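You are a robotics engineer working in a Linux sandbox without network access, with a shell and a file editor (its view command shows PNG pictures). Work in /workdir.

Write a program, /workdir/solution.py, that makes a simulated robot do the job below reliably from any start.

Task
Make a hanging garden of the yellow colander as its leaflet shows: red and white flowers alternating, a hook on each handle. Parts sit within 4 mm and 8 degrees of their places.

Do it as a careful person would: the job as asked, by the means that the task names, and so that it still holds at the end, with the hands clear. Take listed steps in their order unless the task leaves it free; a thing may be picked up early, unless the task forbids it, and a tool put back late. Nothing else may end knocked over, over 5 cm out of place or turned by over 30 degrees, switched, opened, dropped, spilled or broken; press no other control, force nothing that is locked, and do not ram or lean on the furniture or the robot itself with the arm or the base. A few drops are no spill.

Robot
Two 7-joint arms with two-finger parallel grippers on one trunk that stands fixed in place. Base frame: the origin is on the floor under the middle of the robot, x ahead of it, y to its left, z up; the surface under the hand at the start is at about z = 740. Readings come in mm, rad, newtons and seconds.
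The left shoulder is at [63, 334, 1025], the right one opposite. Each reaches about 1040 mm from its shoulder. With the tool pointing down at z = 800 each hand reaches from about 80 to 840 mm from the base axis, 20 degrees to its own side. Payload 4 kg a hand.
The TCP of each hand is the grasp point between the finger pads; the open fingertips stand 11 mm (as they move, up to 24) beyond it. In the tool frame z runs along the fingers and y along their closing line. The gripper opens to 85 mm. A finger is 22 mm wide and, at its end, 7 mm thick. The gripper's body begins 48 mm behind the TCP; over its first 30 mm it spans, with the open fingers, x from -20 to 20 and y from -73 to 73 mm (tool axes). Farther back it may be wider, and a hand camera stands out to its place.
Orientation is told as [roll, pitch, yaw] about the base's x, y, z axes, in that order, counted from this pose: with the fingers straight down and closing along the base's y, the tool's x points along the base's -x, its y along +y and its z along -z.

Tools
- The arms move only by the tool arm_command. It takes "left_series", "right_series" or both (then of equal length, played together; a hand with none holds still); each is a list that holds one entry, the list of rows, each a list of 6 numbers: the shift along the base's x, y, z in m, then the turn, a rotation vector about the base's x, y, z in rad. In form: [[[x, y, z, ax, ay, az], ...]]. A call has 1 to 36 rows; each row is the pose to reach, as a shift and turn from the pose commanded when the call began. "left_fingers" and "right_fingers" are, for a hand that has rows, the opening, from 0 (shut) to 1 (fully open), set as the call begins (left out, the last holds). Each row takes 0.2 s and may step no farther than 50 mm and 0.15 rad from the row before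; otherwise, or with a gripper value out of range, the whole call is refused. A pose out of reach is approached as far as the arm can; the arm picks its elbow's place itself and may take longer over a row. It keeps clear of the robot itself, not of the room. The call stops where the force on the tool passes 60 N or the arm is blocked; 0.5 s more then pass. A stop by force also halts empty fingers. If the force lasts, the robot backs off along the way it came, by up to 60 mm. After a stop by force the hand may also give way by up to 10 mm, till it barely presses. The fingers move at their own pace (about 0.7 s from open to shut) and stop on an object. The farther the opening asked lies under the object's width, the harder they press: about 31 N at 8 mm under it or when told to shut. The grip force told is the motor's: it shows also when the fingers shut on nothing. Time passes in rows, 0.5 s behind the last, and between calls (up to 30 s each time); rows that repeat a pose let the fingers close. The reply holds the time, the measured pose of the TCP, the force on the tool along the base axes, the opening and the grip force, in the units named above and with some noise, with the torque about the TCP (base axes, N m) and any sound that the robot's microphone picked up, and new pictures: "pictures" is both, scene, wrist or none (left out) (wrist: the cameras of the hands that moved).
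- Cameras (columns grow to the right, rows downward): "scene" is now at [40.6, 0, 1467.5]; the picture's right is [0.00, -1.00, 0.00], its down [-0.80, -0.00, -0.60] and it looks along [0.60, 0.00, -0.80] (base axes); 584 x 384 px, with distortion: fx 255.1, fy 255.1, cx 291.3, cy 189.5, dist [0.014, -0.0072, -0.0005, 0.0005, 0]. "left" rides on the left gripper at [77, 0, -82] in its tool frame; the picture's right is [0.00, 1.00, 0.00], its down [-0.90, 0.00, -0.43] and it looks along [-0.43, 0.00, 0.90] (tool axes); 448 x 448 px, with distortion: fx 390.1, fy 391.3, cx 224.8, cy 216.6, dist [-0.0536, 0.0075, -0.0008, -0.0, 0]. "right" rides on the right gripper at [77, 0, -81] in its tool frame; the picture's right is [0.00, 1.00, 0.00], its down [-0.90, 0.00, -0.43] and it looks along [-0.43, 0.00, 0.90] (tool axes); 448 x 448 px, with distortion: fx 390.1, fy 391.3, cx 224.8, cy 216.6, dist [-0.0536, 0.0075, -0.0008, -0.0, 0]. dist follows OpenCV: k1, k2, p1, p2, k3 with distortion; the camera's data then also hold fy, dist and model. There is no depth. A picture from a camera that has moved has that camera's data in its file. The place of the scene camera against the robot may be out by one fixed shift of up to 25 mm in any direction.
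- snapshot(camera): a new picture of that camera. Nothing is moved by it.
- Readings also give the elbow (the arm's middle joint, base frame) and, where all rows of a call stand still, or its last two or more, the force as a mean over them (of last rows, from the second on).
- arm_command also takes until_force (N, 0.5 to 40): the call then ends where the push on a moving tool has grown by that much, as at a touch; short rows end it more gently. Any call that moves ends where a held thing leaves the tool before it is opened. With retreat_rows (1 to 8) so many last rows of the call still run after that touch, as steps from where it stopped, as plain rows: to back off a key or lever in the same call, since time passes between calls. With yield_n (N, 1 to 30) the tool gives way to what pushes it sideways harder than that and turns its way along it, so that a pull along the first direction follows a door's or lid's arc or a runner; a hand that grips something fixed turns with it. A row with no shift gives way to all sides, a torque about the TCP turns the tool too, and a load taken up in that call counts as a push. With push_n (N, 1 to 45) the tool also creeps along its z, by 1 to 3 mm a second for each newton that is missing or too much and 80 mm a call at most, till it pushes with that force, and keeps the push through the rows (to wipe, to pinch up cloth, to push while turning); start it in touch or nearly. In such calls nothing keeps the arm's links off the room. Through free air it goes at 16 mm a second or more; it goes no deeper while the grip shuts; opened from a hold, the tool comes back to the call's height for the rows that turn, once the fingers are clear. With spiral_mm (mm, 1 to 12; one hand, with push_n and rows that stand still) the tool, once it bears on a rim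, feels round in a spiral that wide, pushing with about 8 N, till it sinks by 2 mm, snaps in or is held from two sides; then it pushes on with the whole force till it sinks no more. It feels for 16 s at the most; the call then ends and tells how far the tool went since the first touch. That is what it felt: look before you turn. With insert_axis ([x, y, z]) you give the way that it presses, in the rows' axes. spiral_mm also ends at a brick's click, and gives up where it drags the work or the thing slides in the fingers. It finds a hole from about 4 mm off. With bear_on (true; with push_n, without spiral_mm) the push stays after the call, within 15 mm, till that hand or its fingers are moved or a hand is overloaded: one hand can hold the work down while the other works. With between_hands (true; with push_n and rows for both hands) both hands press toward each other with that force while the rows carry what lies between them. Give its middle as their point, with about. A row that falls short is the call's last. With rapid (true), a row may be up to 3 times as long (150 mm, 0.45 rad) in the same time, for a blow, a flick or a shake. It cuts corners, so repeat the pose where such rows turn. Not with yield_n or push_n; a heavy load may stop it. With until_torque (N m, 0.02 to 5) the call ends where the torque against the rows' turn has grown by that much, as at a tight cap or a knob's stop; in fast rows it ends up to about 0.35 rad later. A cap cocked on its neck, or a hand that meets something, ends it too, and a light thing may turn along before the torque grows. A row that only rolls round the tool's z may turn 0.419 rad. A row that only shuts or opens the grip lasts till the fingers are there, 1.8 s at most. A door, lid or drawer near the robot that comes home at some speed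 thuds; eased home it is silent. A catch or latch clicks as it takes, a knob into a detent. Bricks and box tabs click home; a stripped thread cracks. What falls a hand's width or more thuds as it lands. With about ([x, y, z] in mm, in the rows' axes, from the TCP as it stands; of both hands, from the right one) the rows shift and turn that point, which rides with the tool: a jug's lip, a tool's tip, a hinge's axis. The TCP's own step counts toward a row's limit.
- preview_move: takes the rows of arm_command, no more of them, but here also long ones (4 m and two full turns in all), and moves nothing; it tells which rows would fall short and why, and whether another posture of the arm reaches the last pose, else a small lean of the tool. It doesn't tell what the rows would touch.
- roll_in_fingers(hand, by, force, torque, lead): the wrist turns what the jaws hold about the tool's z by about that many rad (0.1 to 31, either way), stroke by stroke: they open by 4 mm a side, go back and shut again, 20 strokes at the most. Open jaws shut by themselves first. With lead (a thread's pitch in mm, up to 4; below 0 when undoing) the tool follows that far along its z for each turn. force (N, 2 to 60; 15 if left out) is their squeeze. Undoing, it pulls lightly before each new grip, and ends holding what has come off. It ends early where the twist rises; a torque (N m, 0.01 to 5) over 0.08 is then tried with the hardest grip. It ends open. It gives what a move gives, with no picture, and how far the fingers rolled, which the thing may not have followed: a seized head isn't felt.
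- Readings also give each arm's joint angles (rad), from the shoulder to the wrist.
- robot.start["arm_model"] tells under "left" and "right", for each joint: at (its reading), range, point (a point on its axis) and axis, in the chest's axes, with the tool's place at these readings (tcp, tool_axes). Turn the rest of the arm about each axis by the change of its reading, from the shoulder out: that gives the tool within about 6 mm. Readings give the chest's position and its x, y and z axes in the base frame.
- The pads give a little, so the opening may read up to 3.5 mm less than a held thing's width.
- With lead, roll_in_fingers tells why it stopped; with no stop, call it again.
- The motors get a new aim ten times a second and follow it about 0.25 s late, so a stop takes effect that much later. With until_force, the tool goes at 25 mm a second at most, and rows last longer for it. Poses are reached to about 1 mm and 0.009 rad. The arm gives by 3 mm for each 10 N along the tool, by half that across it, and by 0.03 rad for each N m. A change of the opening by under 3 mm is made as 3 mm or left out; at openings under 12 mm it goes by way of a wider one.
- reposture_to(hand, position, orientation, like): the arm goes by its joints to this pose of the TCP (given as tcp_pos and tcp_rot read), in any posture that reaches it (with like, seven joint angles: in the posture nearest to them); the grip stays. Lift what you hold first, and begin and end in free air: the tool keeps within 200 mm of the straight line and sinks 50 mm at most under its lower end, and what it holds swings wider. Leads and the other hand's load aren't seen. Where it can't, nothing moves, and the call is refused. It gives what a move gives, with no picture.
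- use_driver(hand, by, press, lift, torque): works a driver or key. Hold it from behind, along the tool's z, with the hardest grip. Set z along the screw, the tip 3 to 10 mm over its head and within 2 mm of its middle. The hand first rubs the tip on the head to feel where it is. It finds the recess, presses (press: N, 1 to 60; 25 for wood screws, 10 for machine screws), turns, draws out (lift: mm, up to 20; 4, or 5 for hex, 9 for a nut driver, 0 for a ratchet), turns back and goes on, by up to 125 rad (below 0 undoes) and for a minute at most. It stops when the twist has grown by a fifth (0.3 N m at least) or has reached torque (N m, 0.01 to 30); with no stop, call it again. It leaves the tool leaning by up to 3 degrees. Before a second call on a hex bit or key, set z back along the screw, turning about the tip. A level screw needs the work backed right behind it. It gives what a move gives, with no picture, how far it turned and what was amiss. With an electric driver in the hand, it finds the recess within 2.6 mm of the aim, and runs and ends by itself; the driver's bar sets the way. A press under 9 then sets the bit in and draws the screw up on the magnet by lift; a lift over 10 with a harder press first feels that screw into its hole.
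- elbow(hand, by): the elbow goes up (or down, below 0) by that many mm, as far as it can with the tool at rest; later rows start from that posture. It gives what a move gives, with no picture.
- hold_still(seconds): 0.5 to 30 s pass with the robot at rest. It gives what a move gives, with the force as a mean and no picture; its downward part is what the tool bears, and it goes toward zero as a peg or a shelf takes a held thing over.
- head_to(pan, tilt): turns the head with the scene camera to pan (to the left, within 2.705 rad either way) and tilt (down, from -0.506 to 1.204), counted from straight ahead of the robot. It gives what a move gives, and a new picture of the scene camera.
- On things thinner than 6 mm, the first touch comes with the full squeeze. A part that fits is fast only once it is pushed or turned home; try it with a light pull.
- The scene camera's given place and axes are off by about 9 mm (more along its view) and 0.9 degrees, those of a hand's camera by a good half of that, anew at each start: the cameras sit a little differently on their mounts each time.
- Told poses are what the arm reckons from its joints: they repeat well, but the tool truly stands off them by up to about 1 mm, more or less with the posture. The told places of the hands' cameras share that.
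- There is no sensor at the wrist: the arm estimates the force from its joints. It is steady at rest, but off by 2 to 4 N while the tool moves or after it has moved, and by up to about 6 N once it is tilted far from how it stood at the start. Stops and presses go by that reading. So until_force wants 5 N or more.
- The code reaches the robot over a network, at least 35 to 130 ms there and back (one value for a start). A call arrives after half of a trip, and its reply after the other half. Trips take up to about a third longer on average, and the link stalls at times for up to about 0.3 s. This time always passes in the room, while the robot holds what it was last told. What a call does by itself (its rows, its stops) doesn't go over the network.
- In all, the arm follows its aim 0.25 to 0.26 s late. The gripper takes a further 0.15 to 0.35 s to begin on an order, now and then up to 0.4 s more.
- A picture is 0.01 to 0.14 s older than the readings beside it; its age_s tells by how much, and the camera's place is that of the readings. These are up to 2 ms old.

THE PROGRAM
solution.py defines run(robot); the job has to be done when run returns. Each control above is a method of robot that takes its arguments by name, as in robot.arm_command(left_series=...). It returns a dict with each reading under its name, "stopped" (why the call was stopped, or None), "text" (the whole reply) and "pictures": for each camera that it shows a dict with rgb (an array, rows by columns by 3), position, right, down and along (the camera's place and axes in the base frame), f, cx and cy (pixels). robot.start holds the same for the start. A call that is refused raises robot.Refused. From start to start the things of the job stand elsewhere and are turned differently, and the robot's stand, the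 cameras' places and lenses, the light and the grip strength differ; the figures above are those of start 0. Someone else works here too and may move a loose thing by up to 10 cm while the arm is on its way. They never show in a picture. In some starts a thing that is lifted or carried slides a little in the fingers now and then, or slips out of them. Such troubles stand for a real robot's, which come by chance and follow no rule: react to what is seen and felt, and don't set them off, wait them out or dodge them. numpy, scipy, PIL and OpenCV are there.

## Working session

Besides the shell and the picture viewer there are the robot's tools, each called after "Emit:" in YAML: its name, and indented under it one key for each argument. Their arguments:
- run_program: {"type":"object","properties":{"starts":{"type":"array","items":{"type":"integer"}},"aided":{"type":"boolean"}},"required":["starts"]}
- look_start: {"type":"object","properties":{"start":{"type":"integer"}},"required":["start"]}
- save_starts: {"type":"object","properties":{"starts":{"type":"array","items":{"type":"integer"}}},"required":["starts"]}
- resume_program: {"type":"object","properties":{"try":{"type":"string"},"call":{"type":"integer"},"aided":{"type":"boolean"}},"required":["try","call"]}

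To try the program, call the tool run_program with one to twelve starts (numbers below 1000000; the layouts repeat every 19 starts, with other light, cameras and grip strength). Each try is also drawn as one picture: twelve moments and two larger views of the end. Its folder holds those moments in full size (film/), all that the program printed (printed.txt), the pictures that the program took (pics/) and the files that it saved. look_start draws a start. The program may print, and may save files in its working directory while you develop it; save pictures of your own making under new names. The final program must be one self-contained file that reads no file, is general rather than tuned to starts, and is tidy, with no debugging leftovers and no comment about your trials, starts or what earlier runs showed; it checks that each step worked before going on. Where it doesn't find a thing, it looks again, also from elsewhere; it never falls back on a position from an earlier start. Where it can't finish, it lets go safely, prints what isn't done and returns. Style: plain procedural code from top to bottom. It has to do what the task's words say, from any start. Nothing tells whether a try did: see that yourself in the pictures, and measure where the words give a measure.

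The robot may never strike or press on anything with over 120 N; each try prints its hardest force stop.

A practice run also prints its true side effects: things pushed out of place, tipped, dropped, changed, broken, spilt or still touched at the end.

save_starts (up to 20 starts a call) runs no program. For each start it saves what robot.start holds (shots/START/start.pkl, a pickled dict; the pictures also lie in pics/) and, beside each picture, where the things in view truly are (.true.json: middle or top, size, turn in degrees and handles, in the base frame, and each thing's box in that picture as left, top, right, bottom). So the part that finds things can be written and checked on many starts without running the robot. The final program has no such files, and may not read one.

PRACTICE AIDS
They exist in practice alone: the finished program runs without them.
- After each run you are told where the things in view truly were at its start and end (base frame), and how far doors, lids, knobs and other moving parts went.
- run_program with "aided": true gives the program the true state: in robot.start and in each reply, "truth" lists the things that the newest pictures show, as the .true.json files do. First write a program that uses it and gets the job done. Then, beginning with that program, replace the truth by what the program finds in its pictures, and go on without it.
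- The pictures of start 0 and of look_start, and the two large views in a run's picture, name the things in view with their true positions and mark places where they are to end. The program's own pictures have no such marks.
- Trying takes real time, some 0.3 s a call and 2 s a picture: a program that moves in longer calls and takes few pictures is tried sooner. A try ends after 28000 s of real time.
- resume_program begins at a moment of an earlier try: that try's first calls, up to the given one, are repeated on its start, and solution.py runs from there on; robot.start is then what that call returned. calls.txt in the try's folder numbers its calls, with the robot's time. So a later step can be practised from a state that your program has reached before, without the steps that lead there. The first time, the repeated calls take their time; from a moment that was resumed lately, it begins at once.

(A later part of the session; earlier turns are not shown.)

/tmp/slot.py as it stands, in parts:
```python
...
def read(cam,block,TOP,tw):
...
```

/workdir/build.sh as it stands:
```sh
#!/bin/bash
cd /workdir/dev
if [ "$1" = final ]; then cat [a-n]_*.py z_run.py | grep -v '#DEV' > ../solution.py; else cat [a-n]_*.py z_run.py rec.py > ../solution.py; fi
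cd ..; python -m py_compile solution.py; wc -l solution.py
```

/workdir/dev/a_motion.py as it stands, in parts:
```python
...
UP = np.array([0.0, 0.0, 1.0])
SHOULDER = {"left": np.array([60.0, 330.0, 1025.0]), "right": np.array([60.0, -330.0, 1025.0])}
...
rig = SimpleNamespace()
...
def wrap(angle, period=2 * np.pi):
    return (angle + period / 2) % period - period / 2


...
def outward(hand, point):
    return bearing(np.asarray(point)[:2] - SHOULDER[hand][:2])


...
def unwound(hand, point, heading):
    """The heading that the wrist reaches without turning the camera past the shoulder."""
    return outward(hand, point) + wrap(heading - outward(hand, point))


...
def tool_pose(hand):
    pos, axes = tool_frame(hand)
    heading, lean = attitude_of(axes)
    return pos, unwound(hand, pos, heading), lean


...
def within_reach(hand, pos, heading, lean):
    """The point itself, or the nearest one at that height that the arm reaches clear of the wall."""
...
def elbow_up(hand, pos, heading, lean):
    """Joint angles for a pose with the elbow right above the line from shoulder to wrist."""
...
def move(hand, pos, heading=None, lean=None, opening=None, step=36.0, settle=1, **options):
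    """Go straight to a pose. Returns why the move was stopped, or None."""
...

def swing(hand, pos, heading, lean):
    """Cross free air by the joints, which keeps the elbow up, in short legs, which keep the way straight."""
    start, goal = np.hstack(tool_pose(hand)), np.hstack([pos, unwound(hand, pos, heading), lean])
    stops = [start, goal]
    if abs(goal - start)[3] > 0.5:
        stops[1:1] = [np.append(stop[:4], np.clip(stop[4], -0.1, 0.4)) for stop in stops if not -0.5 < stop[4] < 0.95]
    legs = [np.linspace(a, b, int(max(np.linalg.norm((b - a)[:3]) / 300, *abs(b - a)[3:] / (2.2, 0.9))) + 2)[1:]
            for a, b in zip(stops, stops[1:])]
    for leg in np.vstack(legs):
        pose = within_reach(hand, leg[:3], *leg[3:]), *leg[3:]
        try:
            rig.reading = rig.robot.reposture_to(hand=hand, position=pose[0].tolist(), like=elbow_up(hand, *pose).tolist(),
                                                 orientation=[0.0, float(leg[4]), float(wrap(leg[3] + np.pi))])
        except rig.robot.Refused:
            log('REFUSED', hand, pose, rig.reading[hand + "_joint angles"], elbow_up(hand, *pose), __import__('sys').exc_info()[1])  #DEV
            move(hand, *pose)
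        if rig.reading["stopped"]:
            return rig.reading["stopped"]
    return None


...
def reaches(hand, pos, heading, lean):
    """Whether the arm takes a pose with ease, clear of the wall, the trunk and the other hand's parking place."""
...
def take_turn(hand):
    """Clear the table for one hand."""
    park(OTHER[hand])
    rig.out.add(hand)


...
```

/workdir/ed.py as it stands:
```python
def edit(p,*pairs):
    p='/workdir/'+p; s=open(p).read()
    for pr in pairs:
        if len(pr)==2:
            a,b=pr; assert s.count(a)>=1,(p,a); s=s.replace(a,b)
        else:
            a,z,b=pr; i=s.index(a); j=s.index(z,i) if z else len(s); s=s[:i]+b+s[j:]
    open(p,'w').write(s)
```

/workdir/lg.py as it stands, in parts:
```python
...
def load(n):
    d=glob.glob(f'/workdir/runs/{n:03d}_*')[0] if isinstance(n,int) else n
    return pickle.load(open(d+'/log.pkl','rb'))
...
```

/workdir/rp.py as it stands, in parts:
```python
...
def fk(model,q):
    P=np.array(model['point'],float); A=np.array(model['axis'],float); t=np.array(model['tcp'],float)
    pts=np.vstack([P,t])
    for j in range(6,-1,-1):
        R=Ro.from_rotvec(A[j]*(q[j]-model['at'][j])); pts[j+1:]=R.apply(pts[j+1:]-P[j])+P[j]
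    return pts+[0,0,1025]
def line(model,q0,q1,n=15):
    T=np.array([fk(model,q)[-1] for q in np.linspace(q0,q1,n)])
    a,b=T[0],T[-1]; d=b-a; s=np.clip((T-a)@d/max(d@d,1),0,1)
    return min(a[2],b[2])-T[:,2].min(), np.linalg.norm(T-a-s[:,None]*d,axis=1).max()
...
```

```bash
cd /workdir && python - <<'E'
import pickle,numpy as np
from rp import *
O=pickle.load(open('/workdir/rp.pkl','rb'))
np.set_printoptions(precision=1,suppress=True,linewidth=200)
M=[o[8] for o in O if o[0]=='092_start206' and o[2]=='right'][0]
print('range',np.array(M['range']).T.round(2).tolist())
q0=[0.03,0.84,-0.02,1.63,0.59,-0.69,-0.34]
print('fail .85',line(M,q0,[0.09,0.77,0,1.3,-0.8,0.35,0.99]),'ok .4',line(M,q0,[0.13,1.03,0,.49,-.08,1.24,.29]))
print('ref1',line(M,[0.19,0.39,-0.03,1.72,-1.09,1.10,-1.22],[0.1,0.9,0,2.0,-1.7,1.8,-0.3]),'ref2',line(M,[0.07,0.39,0.02,1.78,-1.06,1.20,-1.09],[0.5,0.4,0,1.3,-0.1,1.4,-2.1]))
rows=[]
for o in O:
    if o[7]: continue
    dq=np.abs(o[4]-o[3]).max()
    if dq>0.7 or o[3][5]*o[4][5]<0: rows.append((o,dq,*line(o[8],o[3],o[4],9)))
s=np.array([r[2] for r in rows]); print(len(rows),'sink pct',np.percentile(s,[50,90,99,100]))
for o,dq,sink,off in rows:
    if sink>40 or o[3][5]*o[4][5]<0: print(o[0][:3]+o[0][9:],o[1],o[2][0],o[3][4:],o[4][4:],'dq %.1f t %.1f sink %.0f off %.0f'%(dq,o[6],sink,off))
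E
```

```text
range [[-3.05, -2.2, -3.05, 0.03, -3.05, -2.04, -3.05], [3.05, 2.2, 3.05, 2.53, 3.05, 2.04, 3.05]]
fail .85 (np.float64(22.576828728299233), np.float64(101.20381931062298)) ok .4 (np.float64(23.6563238326072), np.float64(110.99364003177158))
ref1 (np.float64(10.174512568977207), np.float64(38.13656687474514)) ref2 (np.float64(17.11978021003756), np.float64(40.78016956441352))
2794 sink pct [  0.   13.2  49.7 126.8]
04127 60 l [ 0.   0.8 -0. ] [-0.  -0.1  0. ] dq 1.0 t 3.7 sink 2 off 6
04127 62 l [-0.  -0.1  0. ] [0. 1. 0.] dq 1.1 t 4.3 sink 0 off 19
04127 141 l [ 0.   0.8 -0.1] [-0.2 -0.2  0.1] dq 1.0 t 3.6 sink 11 off 23
04127 157 l [ 0.4 -1.3  0.2] [-1.4  0.2  1.5] dq 1.8 t 6.1 sink 31 off 152
04561 62 r [-0.1  0.7  0.2] [ 0.2 -0.7 -0.1] dq 1.4 t 4.8 sink 25 off 47
04561 70 r [ 0.2 -0.7 -0.1] [ 0.   1.1 -0. ] dq 1.8 t 5.9 sink 0 off 54
04662 21 r [-0. -0.  0.] [ 0.   1.2 -0.6] dq 1.2 t 4.2 sink 16 off 21
04662 47 l [ 0. -0. -0.] [ 0.1  1.2 -0.6] dq 1.2 t 4.2 sink 15 off 16
04662 566 r [-0.6  0.6  0.9] [ 0. -1. -0.] dq 1.6 t 5.4 sink 11 off 93
04662 571 r [ 0.1 -0.3 -0.1] [-0.   0.6  0. ] dq 0.9 t 3.2 sink 11 off 16
04662 625 r [ 0.8  0.5 -1.3] [ 0.1 -1.  -0. ] dq 1.6 t 5.3 sink 49 off 89
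04662 630 r [ 0.1 -0.3 -0. ] [-0.   0.6  0. ] dq 0.9 t 3.2 sink 11 off 15
04663 47 l [-0. -0.  0.] [ 0.1  1.2 -0.6] dq 1.2 t 4.2 sink 17 off 24
04663 520 r [-0.1  0.7  0.2] [ 0.5 -0.5 -0.3] dq 1.2 t 4.8 sink 16 off 61
04663 528 r [ 0.5 -0.5 -0.3] [ 0.   1.1 -0. ] dq 1.6 t 5.3 sink 0 off 74
04663 584 r [-0.1  0.8  0.1] [ 0.2 -0.7 -0.1] dq 1.5 t 5.0 sink 28 off 51
04663 588 r [ 0.2 -1.  -0. ] [-0.1  0.6  0.2] dq 1.5 t 5.2 sink 34 off 53
04663 650 r [-0.3  0.6  0.6] [ 0.2 -0.7 -0.1] dq 1.3 t 4.5 sink 0 off 70
04663 654 r [ 0.2 -1.  -0. ] [-0.1  0.6  0.1] dq 1.5 t 5.2 sink 34 off 52
04664 534 r [ 0.   0.5 -0. ] [-0.8 -1.1  0.2] dq 1.5 t 5.2 sink 0 off 21
04664 539 r [-1.2 -0.5  0.7] [ 0.3  0.6 -0.6] dq 1.5 t 5.0 sink 7 off 111
04664 595 r [ 1.4  0.4 -1.8] [-0.8 -1.1  0.2] dq 2.2 t 7.1 sink 76 off 205
04664 599 r [-0.7 -1.3  0. ] [ 1.9  0.5 -2.4] dq 2.7 t 8.8 sink 118 off 254
04665 47 l [ 0. -0.  0.] [ 0.   1.4 -0.6] dq 1.4 t 5.5 sink 8 off 10
04666 20 r [-0.1 -0.   0.1] [ 0.1  1.2 -0.6] dq 1.2 t 4.3 sink 15 off 23
04666 544 r [-0.5  0.7  0.8] [ 0.1 -0.7 -0. ] dq 1.4 t 4.7 sink 6 off 73
04666 548 r [ 0.1 -1.  -0. ] [-0.   0.6  0.1] dq 1.5 t 5.2 sink 35 off 47
04666 600 r [ 0.5  0.6 -0.9] [ 0.1 -0.7 -0.1] dq 1.3 t 4.4 sink 28 off 56
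04666 604 r [ 0.1 -1.  -0. ] [-0.   0.6  0.1] dq 1.5 t 6.0 sink 35 off 47
04667 18 r [-0.   1.5  0.5] [-0.1 -0.   0.1] dq 1.5 t 5.0 sink 8 off 10
04667 558 r [-0.2  0.6  0.4] [-0.8 -0.8  0.4] dq 1.4 t 4.7 sink 0 off 22
04667 562 r [-0.6 -1.   0.1] [ 0.2  0.6 -0.5] dq 1.6 t 5.4 sink 33 off 104
04667 617 r [ 0.3  0.7 -0.7] [-1.1 -0.5  0.7] dq 1.4 t 4.9 sink 12 off 72
04667 621 r [-0.8 -0.7  0.4] [ 0.2  0.6 -0.5] dq 1.3 t 4.8 sink 15 off 100
04668 43 l [-0.   1.3  0.5] [-0.1 -0.   0.1] dq 1.3 t 4.5 sink 16 off 17
04669 369 r [ 0.1  0.8 -0.1] [-0.2 -0.5  0.1] dq 1.3 t 4.5 sink 22 off 41
04669 377 r [-0.2 -0.5  0.1] [-0.   1.1  0. ] dq 1.6 t 5.4 sink 0 off 46
04669 381 r [0.  1.1 0. ] [-0.3 -0.3  0.2] dq 1.4 t 4.9 sink 0 off 48
04669 409 r [0.6 0.2 0.3] [-0.7  0.4  1. ] dq 1.3 t 6.0 sink 80 off 83
04669 757 r [-1.5  0.3  1.7] [ 0.5 -1.  -0.2] dq 2.0 t 6.5 sink 61 off 164
04669 762 r [ 0.9 -0.3 -0.6] [-0.2  0.6  0.4] dq 1.1 t 4.2 sink 7 off 78
04669 817 r [-1.6  0.2  1.8] [ 0.4 -1.  -0.1] dq 2.0 t 6.3 sink 60 off 156
04669 821 r [ 0.3 -1.2 -0. ] [-0.1  0.6  0.3] dq 1.9 t 6.2 sink 48 off 81
04670 560 r [-0.2  0.8  0.6] [ 1.  -0.6 -0.5] dq 1.4 t 7.3 sink 14 off 126
04670 568 r [ 1.1 -0.6 -0.6] [ 0.   1.1 -0. ] dq 1.7 t 5.7 sink 0 off 139
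04670 666 r [ 1.7  0.8 -2.4] [ 0.1 -1.  -0. ] dq 2.4 t 7.8 sink 127 off 154
04670 671 r [ 0.1 -0.3 -0.1] [-0.   0.6  0. ] dq 0.9 t 3.3 sink 11 off 17
04670 774 r [-0.6  0.6  1. ] [ 0.1 -1.  -0. ] dq 1.6 t 5.5 sink 13 off 98
04670 779 r [ 0.2 -0.3 -0.1] [-0.   0.6  0.1] dq 0.9 t 3.3 sink 10 off 19
04671 576 r [-0.3  0.5  0.5] [-0.4 -1.   0.1] dq 1.5 t 5.1 sink 1 off 41
04671 580 r [-0.3 -1.3  0. ] [ 0.1  0.6 -0.3] dq 1.9 t 6.1 sink 50 off 84
04671 632 r [ 0.8  0.8 -1.5] [-0.4 -1.   0.1] dq 1.8 t 6.0 sink 76 off 96
04671 637 r [-0.7 -0.3  0.5] [ 0.1  0.6 -0.3] dq 0.9 t 3.4 sink 7 off 60
04672 581 r [-0.5  0.6  0.8] [-0.1 -1.   0. ] dq 1.5 t 5.2 sink 8 off 82
04672 597 r [ 0.1 -0.9 -0. ] [-0.   0.9  0. ] dq 1.8 t 5.9 sink 39 off 60
04672 686 r [-0.5  0.6  0.8] [-0.1 -1.   0. ] dq 1.5 t 5.2 sink 7 off 80
04672 703 r [-0.2 -0.9  0.1] [ 0.1  0.9 -0.1] dq 1.8 t 5.9 sink 39 off 68
04674 21 r [-0. -0.  0.] [ 0.1  1.2 -0.6] dq 1.2 t 4.3 sink 15 off 19
04674 527 r [ 1.5  0.3 -1.8] [-0.5 -1.   0.1] dq 2.0 t 6.6 sink 64 off 165
04674 532 r [-0.9 -0.3  0.6] [ 0.2  0.6 -0.4] dq 1.0 t 3.8 sink 7 off 73
04674 586 r [ 0.8  0.6 -1.4] [-0.5 -1.   0.1] dq 1.6 t 5.5 sink 52 off 119
04674 590 r [-0.4 -1.2  0. ] [ 0.2  0.6 -0.4] dq 1.9 t 6.1 sink 50 off 96
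04761 7 r [-0.7 -1.2  0.1] [ 0.3  0.7 -0.6] dq 1.9 t 6.2 sink 45 off 137
04761 59 r [ 1.   0.6 -1.5] [-0.8 -1.   0.3] dq 1.8 t 6.5 sink 71 off 139
04761 63 r [-0.7 -1.2  0.1] [ 1.8  0.4 -2.2] dq 2.5 t 8.1 sink 102 off 231
04872 23 r [ 0.  -0.9 -0. ] [0.  0.9 0. ] dq 1.8 t 5.9 sink 39 off 61
04872 156 r [ 0.6  0.4 -0.9] [-0.1 -1.   0. ] dq 1.4 t 4.7 sink 37 off 38
04872 174 r [-0.1 -0.9  0. ] [ 0.   0.9 -0.1] dq 1.8 t 6.0 sink 39 off 63
04973 20 r [ 0.3 -0.7 -0.2] [-0.1  1.2  0.2] dq 1.9 t 6.2 sink 34 off 82
04973 149 r [-1.   0.3  1.2] [ 0.5 -0.8 -0.2] dq 1.5 t 5.9 sink 31 off 113
04973 167 r [ 0.6 -0.7 -0.3] [-0.1  1.2  0.3] dq 1.9 t 6.5 sink 27 off 112
05280 43 l [-0.   1.3  0.5] [-0. -0.  0.] dq 1.3 t 4.6 sink 13 off 15
05280 571 r [ 0.4  0.5 -0.7] [-0.8 -1.   0.3] dq 1.5 t 5.0 sink 0 off 90
05280 575 r [-0.7 -1.1  0.1] [ 0.3  0.7 -0.6] dq 1.9 t 6.2 sink 45 off 136
05280 627 r [ 1.   0.6 -1.5] [-0.8 -1.   0.3] dq 1.8 t 6.2 sink 67 off 133
05280 631 r [-0.7 -1.2  0.1] [ 1.8  0.4 -2.2] dq 2.5 t 8.4 sink 101 off 228
05480 117 r [-0.3  0.2  0.4] [ 0.1 -1.3  0. ] dq 1.5 t 5.1 sink 25 off 31
05480 125 r [ 0.1 -1.3  0. ] [-0.5  0.   0.5] dq 1.4 t 4.7 sink 0 off 55
05564 153 l [-0.   1.2  0. ] [-0.3 -0.5  0.2] dq 1.7 t 5.5 sink 22 off 81
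05564 162 l [-0.2 -0.5  0.1] [ 0.   0.9 -0. ] dq 1.4 t 4.7 sink 1 off 31
05664 335 l [-0.   0.9  0. ] [-0.  -0.1  0. ] dq 1.0 t 3.7 sink 12 off 19
05664 337 l [-0.  -0.1  0. ] [-0.  1.  0.] dq 1.2 t 4.2 sink 0 off 19
05664 734 l [ 0.   0.8 -0.1] [-0.2 -0.8  0.1] dq 1.6 t 5.4 sink 34 off 55
05664 744 l [-0.2 -0.8  0.1] [-0.   1.1  0. ] dq 1.9 t 6.3 sink 3 off 56
05780 83 l [-0.6  1.6  2.3] [-0.6  0.1  0.7] dq 1.6 t 5.5 sink 50 off 61
05780 167 l [-0.1  0.5  0.1] [ 0.  -1.1  0. ] dq 1.6 t 5.2 sink 31 off 46
05780 175 l [ 0. -1. -0.] [-0.   1.2  0. ] dq 2.2 t 7.1 sink 8 off 63
05964 211 l [ 0.   0.9 -0. ] [-0.  -0.1  0. ] dq 1.0 t 3.6 sink 12 off 19
05964 213 l [-0.  -0.1  0. ] [-0.  1.  0.] dq 1.2 t 4.2 sink 0 off 19
05964 346 l [ 0.   0.9 -0. ] [ 0.  -0.1 -0. ] dq 1.0 t 3.7 sink 12 off 19
05964 348 l [ 0.  -0.1 -0. ] [-0.  1.  0.] dq 1.2 t 4.2 sink 0 off 19
06064 268 l [-0.1  0.8  0.2] [ 0.7 -0.2 -0.6] dq 1.0 t 4.2 sink 7 off 60
06064 277 l [ 0.2 -1.3 -0. ] [-1.2  0.1  1.2] dq 1.4 t 5.1 sink 1 off 129
062114 655 r [-0.7  0.7  1.1] [ 0.8 -1.  -0.2] dq 1.7 t 5.6 sink 7 off 159
062114 660 r [ 1.2 -0.4 -0.8] [-0.2  0.7  0.6] dq 1.5 t 6.6 sink 6 off 111
062114 716 r [-1.4  0.4  1.7] [ 0.7 -1.  -0.2] dq 2.1 t 7.8 sink 68 off 188
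062114 721 r [ 1.2 -0.4 -0.8] [-0.2  0.7  0.6] dq 1.5 t 5.7 sink 6 off 109
063114 109 l [-0.1  0.8  0.2] [ 1.  -0.1 -0.9] dq 1.1 t 5.1 sink 4 off 77
063114 118 l [ 0.2 -1.  -0.1] [-1.2  0.1  1.3] dq 1.4 t 5.3 sink 39 off 114
063114 152 r [0.4 0.5 0.3] [-0.2  1.   0.7] dq 1.3 t 4.1 sink 55 off 72
065119 21 r [-0. -0.  0.] [ 0.1  1.2 -0.6] dq 1.2 t 4.2 sink 16 off 22
065119 43 l [-0.   1.3  0.5] [-0.1 -0.   0.1] dq 1.3 t 4.5 sink 14 off 16
065120 47 l [ 0. -0. -0.] [ 0.   1.2 -0.6] dq 1.2 t 4.4 sink 14 off 15
065124 17 r [-0.   1.4  0.5] [-0.1 -0.   0.1] dq 1.4 t 4.8 sink 10 off 11
067143 21 r [-0.1 -0.   0.1] [ 0.1  1.3 -0.6] dq 1.4 t 4.7 sink 8 off 15
067143 401 r [-0.2  0.5  0.2] [ 1.4 -0.2 -1.3] dq 1.5 t 5.4 sink 0 off 74
067143 412 r [ 1.9 -0.4 -1.9] [-0.   1.1  0.1] dq 2.0 t 6.7 sink 0 off 157
067143 426 r [ 1.3  0.6 -1.9] [ 1.3 -0.2 -1.2] dq 0.9 t 3.2 sink 0 off 23
067143 446 r [ 2.7 -1.8 -2.7] [-0.   1.4 -0. ] dq 3.2 t 13.4 sink 21 off 430
067143 683 r [-0.2  0.7  0.3] [-1.1 -0.5  0.7] dq 1.2 t 4.2 sink 0 off 30
067143 687 r [-0.8 -0.7  0.4] [ 0.2  0.6 -0.5] dq 1.3 t 4.6 sink 15 off 101
067143 739 r [ 0.5  0.6 -0.9] [-0.8 -0.8  0.4] dq 1.3 t 4.6 sink 25 off 77
067143 743 r [-0.6 -1.   0.2] [ 0.2  0.6 -0.5] dq 1.6 t 5.4 sink 32 off 106
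068143 98 r [ 0.   0.9 -0. ] [-0.  -0.1  0. ] dq 1.0 t 3.7 sink 12 off 19
068143 100 r [-0.  -0.1  0. ] [0. 1. 0.] dq 1.1 t 4.2 sink 0 off 21
069143 92 r [-0.3  0.9  0.7] [ 0.  -0.1 -0. ] dq 1.0 t 3.8 sink 12 off 41
069143 94 r [ 0.  -0.1 -0. ] [ 0.  1. -0.] dq 1.2 t 4.3 sink 0 off 19
069143 167 r [-0.3  0.9  0.7] [ 0.  -0.1 -0. ] dq 1.1 t 3.8 sink 13 off 41
069143 169 r [ 0.  -0.1 -0. ] [-0.  1.  0.] dq 1.2 t 4.3 sink 0 off 19
069143 243 r [-0.3  0.9  0.7] [-0.  -0.1  0. ] dq 1.1 t 3.8 sink 11 off 40
069143 245 r [-0.  -0.1  0. ] [ 0.  1. -0.] dq 1.2 t 4.2 sink 0 off 20
069143 332 r [-0.3  0.9  0.7] [-0.  -0.1  0. ] dq 1.0 t 3.8 sink 10 off 35
069143 334 r [-0.  -0.1  0. ] [-0.   1.2  0. ] dq 1.3 t 4.8 sink 0 off 20
069143 392 r [-1.1  0.4  1.3] [ 0.6 -0.9 -0.3] dq 1.7 t 8.0 sink 44 off 143
069143 400 r [ 0.6 -0.9 -0.3] [-1.1  0.4  1.3] dq 1.7 t 5.8 sink 44 off 144
072157 21 r [-0. -0.  0.] [ 0.   1.2 -0.6] dq 1.2 t 4.3 sink 15 off 18
072157 658 r [-0.6  0.6  1. ] [ 0.1 -1.  -0. ] dq 1.6 t 5.6 sink 13 off 98
072157 662 r [ 0.1 -1.3  0. ] [-0.   0.6  0. ] dq 1.9 t 6.3 sink 50 off 67
072157 749 r [-0.   0.8  0.1] [ 0.5 -0.  -0.5] dq 0.8 t 3.2 sink 5 off 36
072157 755 r [ 0.1 -0.3 -0.1] [-0.   0.6  0. ] dq 0.9 t 3.3 sink 11 off 16
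072163 43 l [-0.   1.3  0.5] [-0. -0.  0.] dq 1.3 t 4.4 sink 16 off 19
074157 136 r [ 0.9  0.5 -1.4] [ 0.1 -1.  -0. ] dq 1.6 t 5.5 sink 55 off 90
075156 47 l [-0. -0.  0.] [ 0.1  1.2 -0.6] dq 1.2 t 4.3 sink 15 off 19
075156 539 r [ 0.4  0.5 -0.6] [-0.8 -1.   0.3] dq 1.5 t 5.1 sink 0 off 82
075156 543 r [-0.7 -1.2  0.1] [ 1.8  0.4 -2.2] dq 2.5 t 8.1 sink 102 off 228
075156 597 r [ 1.   0.6 -1.5] [-0.8 -1.   0.3] dq 1.8 t 6.9 sink 68 off 136
075156 601 r [-0.7 -1.1  0.1] [ 0.2  0.7 -0.6] dq 1.8 t 6.1 sink 44 off 133
075159 556 r [ 0.   0.5 -0. ] [-0.8 -1.1  0.2] dq 1.6 t 5.4 sink 0 off 22
075159 560 r [-0.7 -1.3  0. ] [ 0.3  0.6 -0.6] dq 1.9 t 6.3 sink 52 off 135
075159 600 r [ 1.4  0.4 -1.8] [-0.8 -1.1  0.2] dq 2.2 t 7.3 sink 78 off 206
075159 605 r [-1.2 -0.4  0.7] [ 0.3  0.6 -0.6] dq 1.4 t 5.0 sink 7 off 108
075159 672 r [ 1.4  0.4 -1.8] [-0.8 -1.1  0.2] dq 2.2 t 7.2 sink 77 off 208
075159 676 r [-0.8 -1.1  0.2] [ 1.6  0.4 -2. ] dq 2.4 t 8.3 sink 86 off 209
075161 17 r [-0.   1.3  0.5] [-0.1 -0.   0.1] dq 1.3 t 4.4 sink 14 off 15
075161 629 r [-0.5  0.7  0.8] [ 0.1 -0.7 -0. ] dq 1.4 t 4.8 sink 7 off 72
075161 633 r [ 0.1 -1.  -0. ] [-0.   0.6  0. ] dq 1.5 t 5.2 sink 35 off 46
075161 688 r [ 0.6  0.5 -1. ] [ 0.1 -0.7 -0.1] dq 1.2 t 4.4 sink 30 off 56
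075161 692 r [ 0.1 -1.  -0. ] [-0.   0.6  0.1] dq 1.6 t 5.2 sink 36 off 47
077175 43 l [-0.   1.3  0.5] [-0.1 -0.   0.1] dq 1.3 t 4.6 sink 14 off 15
077175 561 r [ 0.4  0.5 -0.6] [-0.8 -1.   0.3] dq 1.5 t 5.1 sink 0 off 78
077175 565 r [-0.7 -1.2  0.1] [ 1.8  0.4 -2.2] dq 2.5 t 8.4 sink 100 off 228
077175 619 r [ 1.   0.6 -1.5] [-0.8 -1.   0.3] dq 1.8 t 6.2 sink 65 off 134
077175 623 r [-0.7 -1.2  0.1] [ 1.8  0.4 -2.2] dq 2.5 t 10.1 sink 101 off 229
077175 699 r [ 0.4  0.5 -0.6] [-0.8 -1.   0.3] dq 1.5 t 5.1 sink 0 off 79
077175 703 r [-0.8 -1.   0.3] [ 1.5  0.4 -1.8] dq 2.3 t 7.6 sink 74 off 191
092206 44 l [-0.   1.2  0.5] [-0.1 -0.   0.1] dq 1.2 t 4.3 sink 19 off 26
092206 530 r [-0.3  0.5  0.5] [ 0.5 -0.8 -0.2] dq 1.3 t 4.5 sink 0 off 87
092206 546 r [ 0.3 -0.7 -0.2] [-0.1  1.2  0.2] dq 1.9 t 6.3 sink 33 off 87
092206 673 r [-1.   0.3  1.2] [ 0.5 -0.8 -0.2] dq 1.5 t 6.3 sink 33 off 116
092206 691 r [ 0.6 -0.7 -0.3] [-0.1  1.3  0.3] dq 1.9 t 6.4 sink 27 off 119
```

```bash
cd /workdir && cat > exp/w4.py <<'E'
def run(robot):
    rig.robot, rig.reading, rig.table, rig.wall = robot, robot.start, 740.0, -551.0
    np.set_printoptions(precision=2,suppress=True)
    hand="right"; q0=np.array(robot.start["right_joint angles"]); pos,h,l=tool_pose(hand)
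    def go(tag,p,lean,like,back=True):
        t=rig.reading['time_s']
        try: r=rig.reading=robot.reposture_to(hand=hand,position=list(map(float,p)),orientation=[0.0,float(lean),float(wrap(h+np.pi))],like=list(map(float,like)))
        except robot.Refused as e:
            print(tag,lean,'REFUSED',np.array(like),str(e)[:200]); return True
        print(tag,lean,'dt %.1f'%(r['time_s']-t),np.array(like),np.array(r['right_joint angles']),(r['stopped'] or '')[:50])
        if r['stopped']: return False
        if back: return go('  back',pos,l,q0,False)
        return True
    for tag,p,lean in [('a',pos,0.85),('a',pos,0.85),('up',pos+60*UP,0.85),('in',pos-(60,0,0),0.85),('a',pos,0.6),('a',pos,0.7),('a',pos,1.0),('a',pos,0.8),('a',pos,0.9)]:
        if not go(tag,p,lean,elbow_up(hand,p,h,lean)): break
E
(cat dev/a_motion.py exp/w4.py | grep -v '#DEV') > solution.py
```

```text
(no output)
```

Emit:
resume_program:
  try: "091_start206"
  call: 681

```text
start 206: the program ran to its end; ended at 1176 s after 15 calls; force stops 0; side effects: cp hook1 is still touched; picture: runs/096_start206/film.png
truly, at the start (base frame, mm): yellow colander middle [506.0, 252.0, 805.0], turned -8.0 degrees; blue cup stopper middle [720.0, 427.0, 756.0], turned -107.0 degrees; cork pot disc middle [546.0, 545.0, 751.0], turned 89.0 degrees; clay watering cup middle [717.0, 258.0, 780.0], turned 64.0 degrees; round drain pad middle [714.0, 350.0, 750.0], turned 95.0 degrees; white flower plug middle [639.0, -340.0, 788.0], turned 14.0 degrees; red flower plug middle [582.0, -97.0, 788.0], turned 0.0 degrees; little clay pot middle [511.0, -178.0, 767.0], turned -139.0 degrees; white flower plug middle [744.0, -388.0, 788.0], turned -175.0 degrees; little clay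 pot middle [550.0, 6.0, 767.0], turned -78.0 degrees; red flower plug middle [736.0, -193.0, 788.0], turned 103.0 degrees; little clay pot middle [709.0, -51.0, 767.0], turned -110.0 degrees; large steel hook middle [831.0, -120.0, 770.0], turned -66.0 degrees; little clay pot middle [619.0, -171.0, 767.0], turned 168.0 degrees; red flower plug middle [439.0, -62.0, 788.0], turned -140.0 degrees; little clay pot middle [700.0, 33.0, 767.0], turned 80.0 degrees
truly, at the end (base frame, mm): yellow colander middle [506.0, 252.0, 805.0], turned -8.0 degrees; blue cup stopper middle [506.0, 251.0, 911.0], turned -127.0 degrees; cork pot disc middle [506.0, 252.0, 875.0], turned 52.0 degrees; clay watering cup middle [507.0, 252.0, 864.0], turned 63.0 degrees; white flower plug middle [445.0, 299.0, 882.0], turned 25.0 degrees; red flower plug middle [567.0, 205.0, 882.0], turned 71.0 degrees; little clay pot middle [435.0, 223.0, 857.0], turned -129.0 degrees; white flower plug middle [495.0, 176.0, 882.0], turned -85.0 degrees; little clay pot middle [577.0, 282.0, 857.0], turned -48.0 degrees; red flower plug middle [517.0, 329.0, 882.0], turned 133.0 degrees; little clay pot middle [567.0, 204.0, 857.0], turned -138.0 degrees; large steel hook middle [371.0, 271.0, 845.0], turned 172.0 degrees; little clay pot middle [496.0, 176.0, 857.0], turned -164.0 degrees; red flower plug middle [435.0, 223.0, 882.0], turned -140.0 degrees; little clay pot middle [444.0, 299.0, 857.0], turned 77.0 degrees; little clay pot middle [516.0, 329.0, 857.0], turned 64.0 degrees
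a 0.85 REFUSED [ 0.09  0.77  0.    1.3  -0.8   0.35  0.99] it found no way there; nothing moved
a 0.85 dt 5.7 [ 0.09  0.77  0.    1.3  -0.8   0.35  0.99] [ 0.07  0.77 -0.02  1.31 -0.78  0.34  0.99] 
  back 1.2970105427862906 dt 5.3 [ 0.03  0.84 -0.02  1.63  0.59 -0.69 -0.34] [-0.    0.84 -0.07  1.63  0.59 -0.68 -0.32] 
up 0.85 dt 5.6 [ 0.09  0.71  0.    1.21 -0.58  0.47  0.75] [ 0.07  0.71 -0.02  1.21 -0.57  0.47  0.75] 
  back 1.2970105427862906 dt 5.6 [ 0.03  0.84 -0.02  1.63  0.59 -0.69 -0.34] [ 0.01  0.84 -0.06  1.63  0.57 -0.67 -0.32] 
in 0.85 dt 6.8 [ 0.1   0.65  0.    1.55 -1.1   0.27  1.3 ] [ 0.09  0.64 -0.    1.54 -1.09  0.27  1.29] 
  back 1.2970105427862906 dt 6.9 [ 0.03  0.84 -0.02  1.63  0.59 -0.69 -0.34] [ 0.01  0.85 -0.05  1.64  0.57 -0.69 -0.31] 
a 0.6 dt 4.9 [ 0.12  0.86  0.    0.95 -0.24  0.78  0.43] [ 0.12  0.86  0.    0.94 -0.24  0.78  0.43] 
  back 1.2970105427862906 dt 5.0 [ 0.03  0.84 -0.02  1.63  0.59 -0.69 -0.34] [ 0.    0.84 -0.06  1.63  0.58 -0.68 -0.32] 
a 0.7 dt 4.7 [ 0.1   0.81  0.    1.1  -0.37  0.59  0.56] [ 0.09  0.81 -0.03  1.1  -0.35  0.58  0.56] 
  back 1.2970105427862906 dt 4.5 [ 0.03  0.84 -0.02  1.63  0.59 -0.69 -0.34] [ 0.01  0.85 -0.05  1.63  0.58 -0.69 -0.33] 
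a 1.0 REFUSED [ 0.07  0.76  0.    1.45 -1.71  0.3   1.91] it found no way there; nothing moved
a 0.8 REFUSED [ 0.09  0.78  0.    1.24 -0.61  0.42  0.8 ] it found no way there; nothing moved
a 0.9 dt 7.3 [ 0.08  0.76  0.    1.35 -1.06  0.31  1.25] [ 0.05  0.76 -0.05  1.36 -1.    0.28  1.22] 
  back 1.2970105427862906 dt 6.3 [ 0.03  0.84 -0.02  1.63  0.59 -0.69 -0.34] [-0.01  0.85 -0.07  1.63  0.59 -0.68 -0.32]
```

```bash
cd /workdir && python - <<'E'
import pickle,numpy as np
from rp import *
np.set_printoptions(precision=0,suppress=True,linewidth=200)
L=pickle.load(open('runs/092_start206/log.pkl','rb')); M=L[0][2]['arm_model']
for h in ('left','right'):
    e=[np.linalg.norm(fk(M[h],r[h+'_joint angles'])[-1]-r[h+'_tcp_pos']) for n,k,r in L[::7] if h+'_tcp_pos' in r]
    print(h,'fk err',np.round(np.percentile(e,[50,100]),1).tolist())
M=M['right']; q0=[0.03,0.84,-0.02,1.63,0.59,-0.69,-0.34]
for tag,q1 in (('.85',[0.09,0.77,0,1.3,-0.8,0.35,0.99]),('.6',[0.12,0.86,0,.95,-.24,.78,.43]),('.4',[0.13,1.03,0,.49,-.08,1.24,.29]),('in',[0.1,0.65,0,1.55,-1.1,.27,1.3])):
    print(tag,[fk(M,q)[-1].round().tolist() for q in np.linspace(q0,q1,5)])
O=pickle.load(open('rp.pkl','rb'))
# timing of legs that directly follow another reposture (no thinking time between)
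rows=[]
for a,o in zip(O,O[1:]):
    if a[0]==o[0] and o[1]==a[1]+1 and not o[7]:
        dq=np.abs(o[4]-o[3]).max(); rows.append((dq,o[6],*line(o[8],o[3],o[4],7),o))
A=np.array([r[:4] for r in rows]); big=A[:,0]>0.8
p=np.polyfit(A[big,0],A[big,1],1); res=A[:,1]-np.polyval(p,A[:,0]); print(len(A),p.round(2).tolist(),np.percentile(res[big],[1,50,90,99,100]).round(2).tolist())
np.set_printoptions(precision=1)
for r,x in sorted(zip(rows,res),key=lambda t:-t[1]*(t[0][0]>0.8))[:14]: print(r[4][0],r[4][1],r[4][2][0],'dq %.2f t %.1f sink %.0f off %.0f'%r[:4],'extra %.1f'%x,r[4][3][4:],r[4][4][4:])
print('large sink/off:',[(round(r[2]),round(r[3]),round(x,1)) for r,x in zip(rows,res) if r[2]>55 or r[3]>180])
E
```

```text
left fk err [0.6, 1.5]
right fk err [0.7, 1.8]
.85 [[840.0, -184.0, 977.0], [870.0, -252.0, 972.0], [869.0, -279.0, 958.0], [855.0, -254.0, 950.0], [839.0, -182.0, 973.0]]
.6 [[840.0, -184.0, 977.0], [883.0, -240.0, 965.0], [891.0, -263.0, 955.0], [874.0, -242.0, 952.0], [836.0, -183.0, 968.0]]
.4 [[840.0, -184.0, 977.0], [905.0, -247.0, 958.0], [921.0, -275.0, 949.0], [898.0, -256.0, 950.0], [840.0, -203.0, 971.0]]
in [[840.0, -184.0, 977.0], [854.0, -259.0, 972.0], [833.0, -288.0, 953.0], [801.0, -259.0, 942.0], [777.0, -183.0, 970.0]]
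3138 [2.99, 0.59] [-0.47, 0.02, 0.14, 0.84, 2.51]
046_start70 560 r dq 1.40 t 7.3 sink 13 off 126 extra 2.5 [-0.2  0.8  0.6] [ 1.  -0.6 -0.5]
069_start143 392 r dq 1.68 t 8.0 sink 45 off 143 extra 2.4 [-1.1  0.4  1.3] [ 0.6 -0.9 -0.3]
062_start114 660 r dq 1.48 t 6.6 sink 7 off 111 extra 1.6 [ 1.2 -0.4 -0.8] [-0.2  0.7  0.6]
063_start114 109 l dq 1.08 t 5.1 sink 4 off 77 extra 1.3 [-0.1  0.8  0.2] [ 1.  -0.1 -0.9]
092_start206 673 r dq 1.52 t 6.3 sink 34 off 116 extra 1.2 [-1.   0.3  1.2] [ 0.5 -0.8 -0.2]
075_start156 597 r dq 1.81 t 6.9 sink 69 off 132 extra 0.9 [ 1.   0.6 -1.5] [-0.8 -1.   0.3]
062_start114 716 r dq 2.12 t 7.8 sink 70 off 188 extra 0.9 [-1.4  0.4  1.7] [ 0.7 -1.  -0.2]
075_start159 555 r dq 0.99 t 4.4 sink 1 off 27 extra 0.9 [0.  1.5 0.6] [ 0.   0.5 -0. ]
062_start114 715 r dq 1.23 t 5.1 sink 1 off 46 extra 0.8 [-0.2  0.9  0.5] [-1.4  0.4  1.7]
075_start156 538 r dq 0.96 t 4.3 sink 0 off 46 extra 0.8 [0.  1.5 0.2] [ 0.4  0.5 -0.6]
056_start64 443 l dq 0.83 t 3.9 sink 0 off 20 extra 0.8 [-0.   1.3  0.2] [ 0.3  1.2 -0.7]
049_start73 149 r dq 1.51 t 5.9 sink 32 off 113 extra 0.8 [-1.   0.3  1.2] [ 0.5 -0.8 -0.2]
050_start65 10 r dq 1.45 t 5.7 sink 0 off 23 extra 0.8 [0.  1.5 0.6] [ 0.1  1.2 -0.9]
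062_start114 721 r dq 1.46 t 5.7 sink 6 off 109 extra 0.8 [ 1.2 -0.4 -0.8] [-0.2  0.7  0.6]
large sink/off: [(78, 205, np.float64(-0.2)), (62, 164, np.float64(-0.1)), (61, 156, np.float64(-0.2)), (127, 150, np.float64(0.1)), (75, 95, np.float64(0.1)), (65, 165, np.float64(0.0)), (72, 136, np.float64(0.5)), (68, 129, np.float64(0.3)), (70, 188, np.float64(0.9)), (69, 132, np.float64(0.9)), (79, 206, np.float64(0.0)), (79, 208, np.float64(-0.1)), (67, 130, np.float64(0.3))]
```

```bash
cd /workdir && cat > sq.py <<'E'
import glob,pickle,numpy as np
from scipy.spatial.transform import Rotation as Ro
def pose(r,h):
    ax=Ro.from_euler("xyz", r[h+"_tcp_rot"]).as_matrix() @ np.diag([-1.0, 1.0, -1.0])
    return [*r[h+'_tcp_pos'],np.arctan2(ax[0,1],-ax[1,1]),np.arctan2(ax[2,0],-ax[2,2])]
S=[]
for f in sorted(glob.glob('runs/0[4-9]*/log.pkl'))[-70:]:
    L=pickle.load(open(f,'rb')); prev=L[0][2]; cur=None
    for n,k,r in L[1:]+[('end',{},{})]:
        if cur and not (n=='reposture_to' and k['hand']==cur['h']):
            S.append(cur); cur=None
        if n=='reposture_to':
            h=k['hand']
            if not cur: cur=dict(h=h,a=pose(prev,h),q=[prev[h+'_joint angles']])
            cur['b']=pose(r,h); cur['q'].append(r[h+'_joint angles'])
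        if 'left_joint angles' in r: prev=r
out=[]
for s in S:
    q=np.array(s['q'])
    if len(q)>2 and (np.abs(q[1:-1,5])<0.55).any() and (q[:,5].min()<0 or np.abs(q[1:-1,4]).max()>0.7) and min(s['a'][2],s['b'][2])>950:
        v=np.r_[s['a'],s['b']]
        if all(o[0]!=s['h'] or (np.abs(v-np.r_[o[1],o[2]])/([40,40,40,.2,.1]*2)).max()>1 for o in out): out.append((s['h'],np.round(s['a'],3).tolist(),np.round(s['b'],3).tolist()))
print(len(S),len(out),sum(o[0]=='right' for o in out))
open('exp/seq.py','w').write('SEQ=%r\n'%out)
E
python sq.py
cat > exp/w5.py <<'E'
class R:
    def __init__(s,r): s._r=r; s.Refused=r.Refused; s.ev=[]; s.n=0
    def __getattr__(s,n):
        f=getattr(s._r,n)
        def g(**k):
            if n!='reposture_to': return f(**k)
            h=k['hand']; q0=np.array(rig.reading[h+'_joint angles']); t=rig.reading['time_s']; s.n+=1
            tag='(%.1f,%.1f)>(%.1f,%.1f)'%(q0[4],q0[5],k['like'][4],k['like'][5])
            try: r=f(**k)
            except s.Refused:
                s.ev.append('REF'+tag); raise
            q1=np.array(r[h+'_joint angles']); x=r['time_s']-t-0.59-2.99*np.abs(q1-q0).max()
            if r['stopped']: s.ev.append('STOP'+tag)
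            elif x>0.9 and np.abs(q1-q0).max()>0.7: s.ev.append('+%.1f'%x+tag)
            if np.abs(q1-k['like'])[3:].max()>0.3: s.ev.append('OTHER'+tag)
            return r
        return g
def swing2(hand, pos, heading, lean):
    start, goal = np.hstack(tool_pose(hand)), np.hstack([pos, unwound(hand, pos, heading), lean])
    stops = [start, goal]
    if abs(goal - start)[3] > 0.5:
        stops[1:1] = [np.append(stop[:4], np.clip(stop[4], -0.1, 0.4)) for stop in stops if not -0.5 < stop[4] < 0.95]
    for a, b in zip(stops, stops[1:]):
      for leg in np.linspace(a, b, int(max(np.linalg.norm((b - a)[:3]) / 300, *abs(b - a)[3:] / (2.2, 0.9))) + 2)[1:]:
        pose = within_reach(hand, leg[:3], *leg[3:]), *leg[3:]
        like = elbow_up(hand, *pose)
        if abs(like[5]) < 0.55 and not np.allclose(leg, b): continue
        try:
            rig.reading = rig.robot.reposture_to(hand=hand, position=pose[0].tolist(), like=like.tolist(),
                                                 orientation=[0.0, float(leg[4]), float(wrap(leg[3] + np.pi))])
        except rig.robot.Refused:
            move(hand, *pose)
        if rig.reading["stopped"]:
            return rig.reading["stopped"]
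def run(robot):
    rig.robot, rig.reading, rig.table, rig.wall, rig.out = R(robot), robot.start, 740.0, -800.0, {"left","right"}
    tot={}
    for i,(h,a,b) in enumerate(SEQ):
        take_turn(h); a=np.array(a); b=np.array(b); a[2]+=20; b[2]+=20; line=[]
        for name,f in (('old',swing),('new',swing2)):
            swing2(h,a[:3],*a[3:]); rig.robot.ev=[]; rig.robot.n=0
            f(h,b[:3],*b[3:]); tot[name]=tot.get(name,0)+len(rig.robot.ev)
            if rig.robot.ev: line+=[name]+rig.robot.ev
        if line: print(i,h[0],'%.1f>%.1f'%(a[4],b[4]),*line)
    print(tot)
E
(cat dev/a_motion.py exp/seq.py exp/w5.py | grep -v '#DEV') > solution.py
```

```text
3442 30 21
```

Emit:
resume_program:
  try: "090_start199"
  call: 3

```text
start 199: the program ran to its end; ended at 1292 s after 322 calls; force stops 0; side effects: none; picture: runs/097_start199/film.png
truly, at the start (base frame, mm): yellow colander middle [510.0, -134.0, 805.0], turned 165.0 degrees; blue cup stopper middle [884.0, 152.0, 756.0], turned 153.0 degrees; cork pot disc middle [478.0, 232.0, 751.0], turned -65.0 degrees; clay watering cup middle [828.0, 326.0, 780.0], turned -173.0 degrees; round drain pad middle [707.0, 273.0, 750.0], turned -86.0 degrees; white flower plug middle [694.0, -576.0, 788.0], turned -95.0 degrees; red flower plug middle [497.0, -471.0, 788.0], turned -44.0 degrees; little clay pot middle [837.0, -508.0, 767.0], turned -78.0 degrees; white flower plug middle [592.0, -560.0, 788.0], turned -80.0 degrees; little clay pot middle [639.0, -341.0, 767.0], turned 96.0 degrees; red flower plug middle [416.0, -600.0, 788.0], turned -135.0 degrees; little clay pot middle [387.0, -356.0, 767.0], turned 15.0 degrees; large steel hook middle [734.0, -361.0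, 770.0], turned -94.0 degrees; little clay pot middle [726.0, -685.0, 767.0], turned -120.0 degrees; red flower plug middle [689.0, -503.0, 788.0], turned -87.0 degrees; little clay pot middle [607.0, -433.0, 767.0], turned 42.0 degrees
truly, at the end (base frame, mm): yellow colander middle [510.0, -134.0, 805.0], turned 165.0 degrees; blue cup stopper middle [884.0, 152.0, 756.0], turned 153.0 degrees; cork pot disc middle [478.0, 232.0, 751.0], turned -65.0 degrees; clay watering cup middle [828.0, 326.0, 780.0], turned -173.0 degrees; round drain pad middle [707.0, 273.0, 750.0], turned -86.0 degrees; white flower plug middle [694.0, -576.0, 788.0], turned -95.0 degrees; red flower plug middle [497.0, -471.0, 788.0], turned -44.0 degrees; white flower plug middle [592.0, -560.0, 788.0], turned -80.0 degrees; little clay pot middle [639.0, -341.0, 767.0], turned 96.0 degrees; red flower plug middle [416.0, -600.0, 788.0], turned -135.0 degrees; little clay pot middle [387.0, -356.0, 767.0], turned 15.0 degrees; little clay pot middle [726.0, -685.0, 767.0], turned -120.0 degrees; red flower plug middle [689.0, -503.0, 788.0], turned -87.0 degrees; little clay pot middle [607.0, -433.0, 767.0], turned 42.0 degrees; little clay pot middle [472.0, -334.0, 767.0], turned -174.0 degrees; colander leaflet middle [883.0, -131.0, 873.0], turned -88.0 degrees
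1 l 1.4>0.4 old +1.0(0.5,-1.3)>(-1.0,0.2)
18 l -0.0>1.4 old +0.9(-0.1,0.8)>(1.0,-0.2)
21 r 0.2>1.3 old +1.1(-1.2,0.4)>(0.8,-1.0)
24 r 0.0>1.4 old +1.4(-1.0,0.4)>(0.6,-0.9)
25 r 1.4>0.0 old +0.9(0.7,-0.9)>(-1.0,0.4)
{'old': 5, 'new': 0}
```

```bash
cd /workdir && python - <<'E'
from ed import edit
edit('dev/a_motion.py',
('''def swing(hand, pos, heading, lean):''','''def legs_between(hand, start, goal):
    """Poses along a way. They halt with the wrist bent if they can, since from a straight one the elbow may swing out."""
    change = goal - start
    legs = np.linspace(start, goal, int(max(np.linalg.norm(change[:3]) / 300, *abs(change[3:]) / (2.2, 0.9))) + 2)[1:]
    for leg in legs[:-1]:
        leg[4] = max([leg[4], *sorted((start[4], goal[4]), key=abs)],
                     key=lambda lean: min(abs(elbow_up(hand, leg[:3], leg[3], lean)[5]), 0.55))
    return legs


def swing(hand, pos, heading, lean):'''),
('''    legs = [np.linspace(a, b, int(max(np.linalg.norm((b - a)[:3]) / 300, *abs(b - a)[3:] / (2.2, 0.9))) + 2)[1:]
            for a, b in zip(stops, stops[1:])]
    for leg in np.vstack(legs):''','''    for leg in np.vstack([legs_between(hand, a, b) for a, b in zip(stops, stops[1:])]):'''))
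s=open('exp/w5.py').read()
s=s[:s.index('def swing2')]+'''
def run(robot):
    rig.robot, rig.reading, rig.table, rig.wall, rig.out = R(robot), robot.start, 740.0, -800.0, {"left","right"}
    rng=np.random.default_rng(1); extra=[]
    for i in range(24):
        a=[rng.uniform(730,840),rng.uniform(-400,-100),975,0,rng.choice([1.3,1.31,1.4,1.15,1.5])]
        a[3]=outward("right",a[:3])+rng.uniform(-.5,.5)
        if i<3: a=[839.,-186,975,0.42,1.31]
        b=[[480,16,1162,1.57,1.1],[480,-150,1080,0.3,0.2],[400,100,1010,-0.3,0.44]][i%3]
        if reaches("right",np.array(a[:3]),*a[3:]): extra+=[("right",a,b),("right",b,a)]
    tot=0
    for i,(h,a,b) in enumerate(SEQ+extra):
        take_turn(h); a=np.array(a); b=np.array(b); a[2]+=20; b[2]+=20; rig.robot.ev=[]
        swing(h,a[:3],*a[3:]); rig.robot.ev=['pre'+e for e in rig.robot.ev]
        swing(h,b[:3],*b[3:]); tot+=len(rig.robot.ev)
        if rig.robot.ev: print(i,h[0],'%.1f>%.1f'%(a[4],b[4]),*rig.robot.ev)
    print(tot,len(SEQ+extra),rig.robot.n)
'''
s=s.replace('    rng=','    rig.ranges={h:np.array([[-3.05,-2.2,-3.05,0.03,-3.05,-2.04,-3.05],[3.05,2.2,3.05,2.53,3.05,2.04,3.05]]).T for h in SHOULDER}\n    rng=')
open('exp/w6.py','w').write(s)
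E
(cat dev/a_motion.py exp/seq.py exp/w6.py | grep -v '#DEV') > solution.py; python -m py_compile solution.py
```

```text
(no output)
```

Emit:
resume_program:
  try: "090_start199"
  call: 3

```text
start 199: the program ran to its end; ended at 1420 s after 410 calls; force stops 0; side effects: none; picture: runs/098_start199/film.png
truly, at the start (base frame, mm): yellow colander middle [510.0, -134.0, 805.0], turned 165.0 degrees; blue cup stopper middle [884.0, 152.0, 756.0], turned 153.0 degrees; cork pot disc middle [478.0, 232.0, 751.0], turned -65.0 degrees; clay watering cup middle [828.0, 326.0, 780.0], turned -173.0 degrees; round drain pad middle [707.0, 273.0, 750.0], turned -86.0 degrees; white flower plug middle [694.0, -576.0, 788.0], turned -95.0 degrees; red flower plug middle [497.0, -471.0, 788.0], turned -44.0 degrees; little clay pot middle [837.0, -508.0, 767.0], turned -78.0 degrees; white flower plug middle [592.0, -560.0, 788.0], turned -80.0 degrees; little clay pot middle [639.0, -341.0, 767.0], turned 96.0 degrees; red flower plug middle [416.0, -600.0, 788.0], turned -135.0 degrees; little clay pot middle [387.0, -356.0, 767.0], turned 15.0 degrees; large steel hook middle [734.0, -361.0, 770.0], turned -94.0 degrees; little clay pot middle [726.0, -685.0, 767.0], turned -120.0 degrees; red flower plug middle [689.0, -503.0, 788.0], turned -87.0 degrees; little clay pot middle [607.0, -433.0, 767.0], turned 42.0 degrees
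truly, at the end (base frame, mm): yellow colander middle [510.0, -134.0, 805.0], turned 165.0 degrees; blue cup stopper middle [884.0, 152.0, 756.0], turned 153.0 degrees; cork pot disc middle [478.0, 232.0, 751.0], turned -65.0 degrees; clay watering cup middle [828.0, 326.0, 780.0], turned -173.0 degrees; round drain pad middle [707.0, 273.0, 750.0], turned -86.0 degrees; white flower plug middle [694.0, -576.0, 788.0], turned -95.0 degrees; red flower plug middle [497.0, -471.0, 788.0], turned -44.0 degrees; little clay pot middle [837.0, -508.0, 767.0], turned -78.0 degrees; white flower plug middle [592.0, -560.0, 788.0], turned -80.0 degrees; little clay pot middle [639.0, -341.0, 767.0], turned 96.0 degrees; little clay pot middle [387.0, -356.0, 767.0], turned 15.0 degrees; red flower plug middle [689.0, -503.0, 788.0], turned -87.0 degrees; little clay pot middle [607.0, -433.0, 767.0], turned 42.0 degrees; little clay pot middle [472.0, -334.0, 767.0], turned -174.0 degrees; white flower plug middle [809.0, -587.0, 788.0], turned 98.0 degrees; colander leaflet middle [883.0, -131.0, 873.0], turned -88.0 degrees
30 r 1.3>1.1 +0.9(-0.3,1.5)>(-1.2,1.3)
42 r 1.3>1.1 +1.0(-0.3,1.5)>(-1.2,1.3)
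71 r 0.4>1.3 +1.0(1.3,0.7)>(-0.2,-0.9)
73 r 1.1>1.5 +0.9(-1.2,1.3)>(-0.4,1.6)
76 r 1.5>0.4 +1.1(-0.5,-1.2)>(1.3,0.8)
5 78 404
```

```bash
cd /workdir && ./build.sh final && python lint.py 125 && cp solution.py final_099.py && cp -r dev dev_bak_099 && diff final_090.py final_099.py
```

```text
1999 solution.py
long []
189a190,199
> def legs_between(hand, start, goal):
>     """Poses along a way. They halt with the wrist bent if they can, since from a straight one the elbow may swing out."""
>     change = goal - start
>     legs = np.linspace(start, goal, int(max(np.linalg.norm(change[:3]) / 300, *abs(change[3:]) / (2.2, 0.9))) + 2)[1:]
>     for leg in legs[:-1]:
>         leg[4] = max([leg[4], *sorted((start[4], goal[4]), key=abs)],
>                      key=lambda lean: min(abs(elbow_up(hand, leg[:3], leg[3], lean)[5]), 0.55))
>     return legs
> 
> 
196,198c206
<     legs = [np.linspace(a, b, int(max(np.linalg.norm((b - a)[:3]) / 300, *abs(b - a)[3:] / (2.2, 0.9))) + 2)[1:]
<             for a, b in zip(stops, stops[1:])]
<     for leg in np.vstack(legs):
---
>     for leg in np.vstack([legs_between(hand, a, b) for a, b in zip(stops, stops[1:])]):
```

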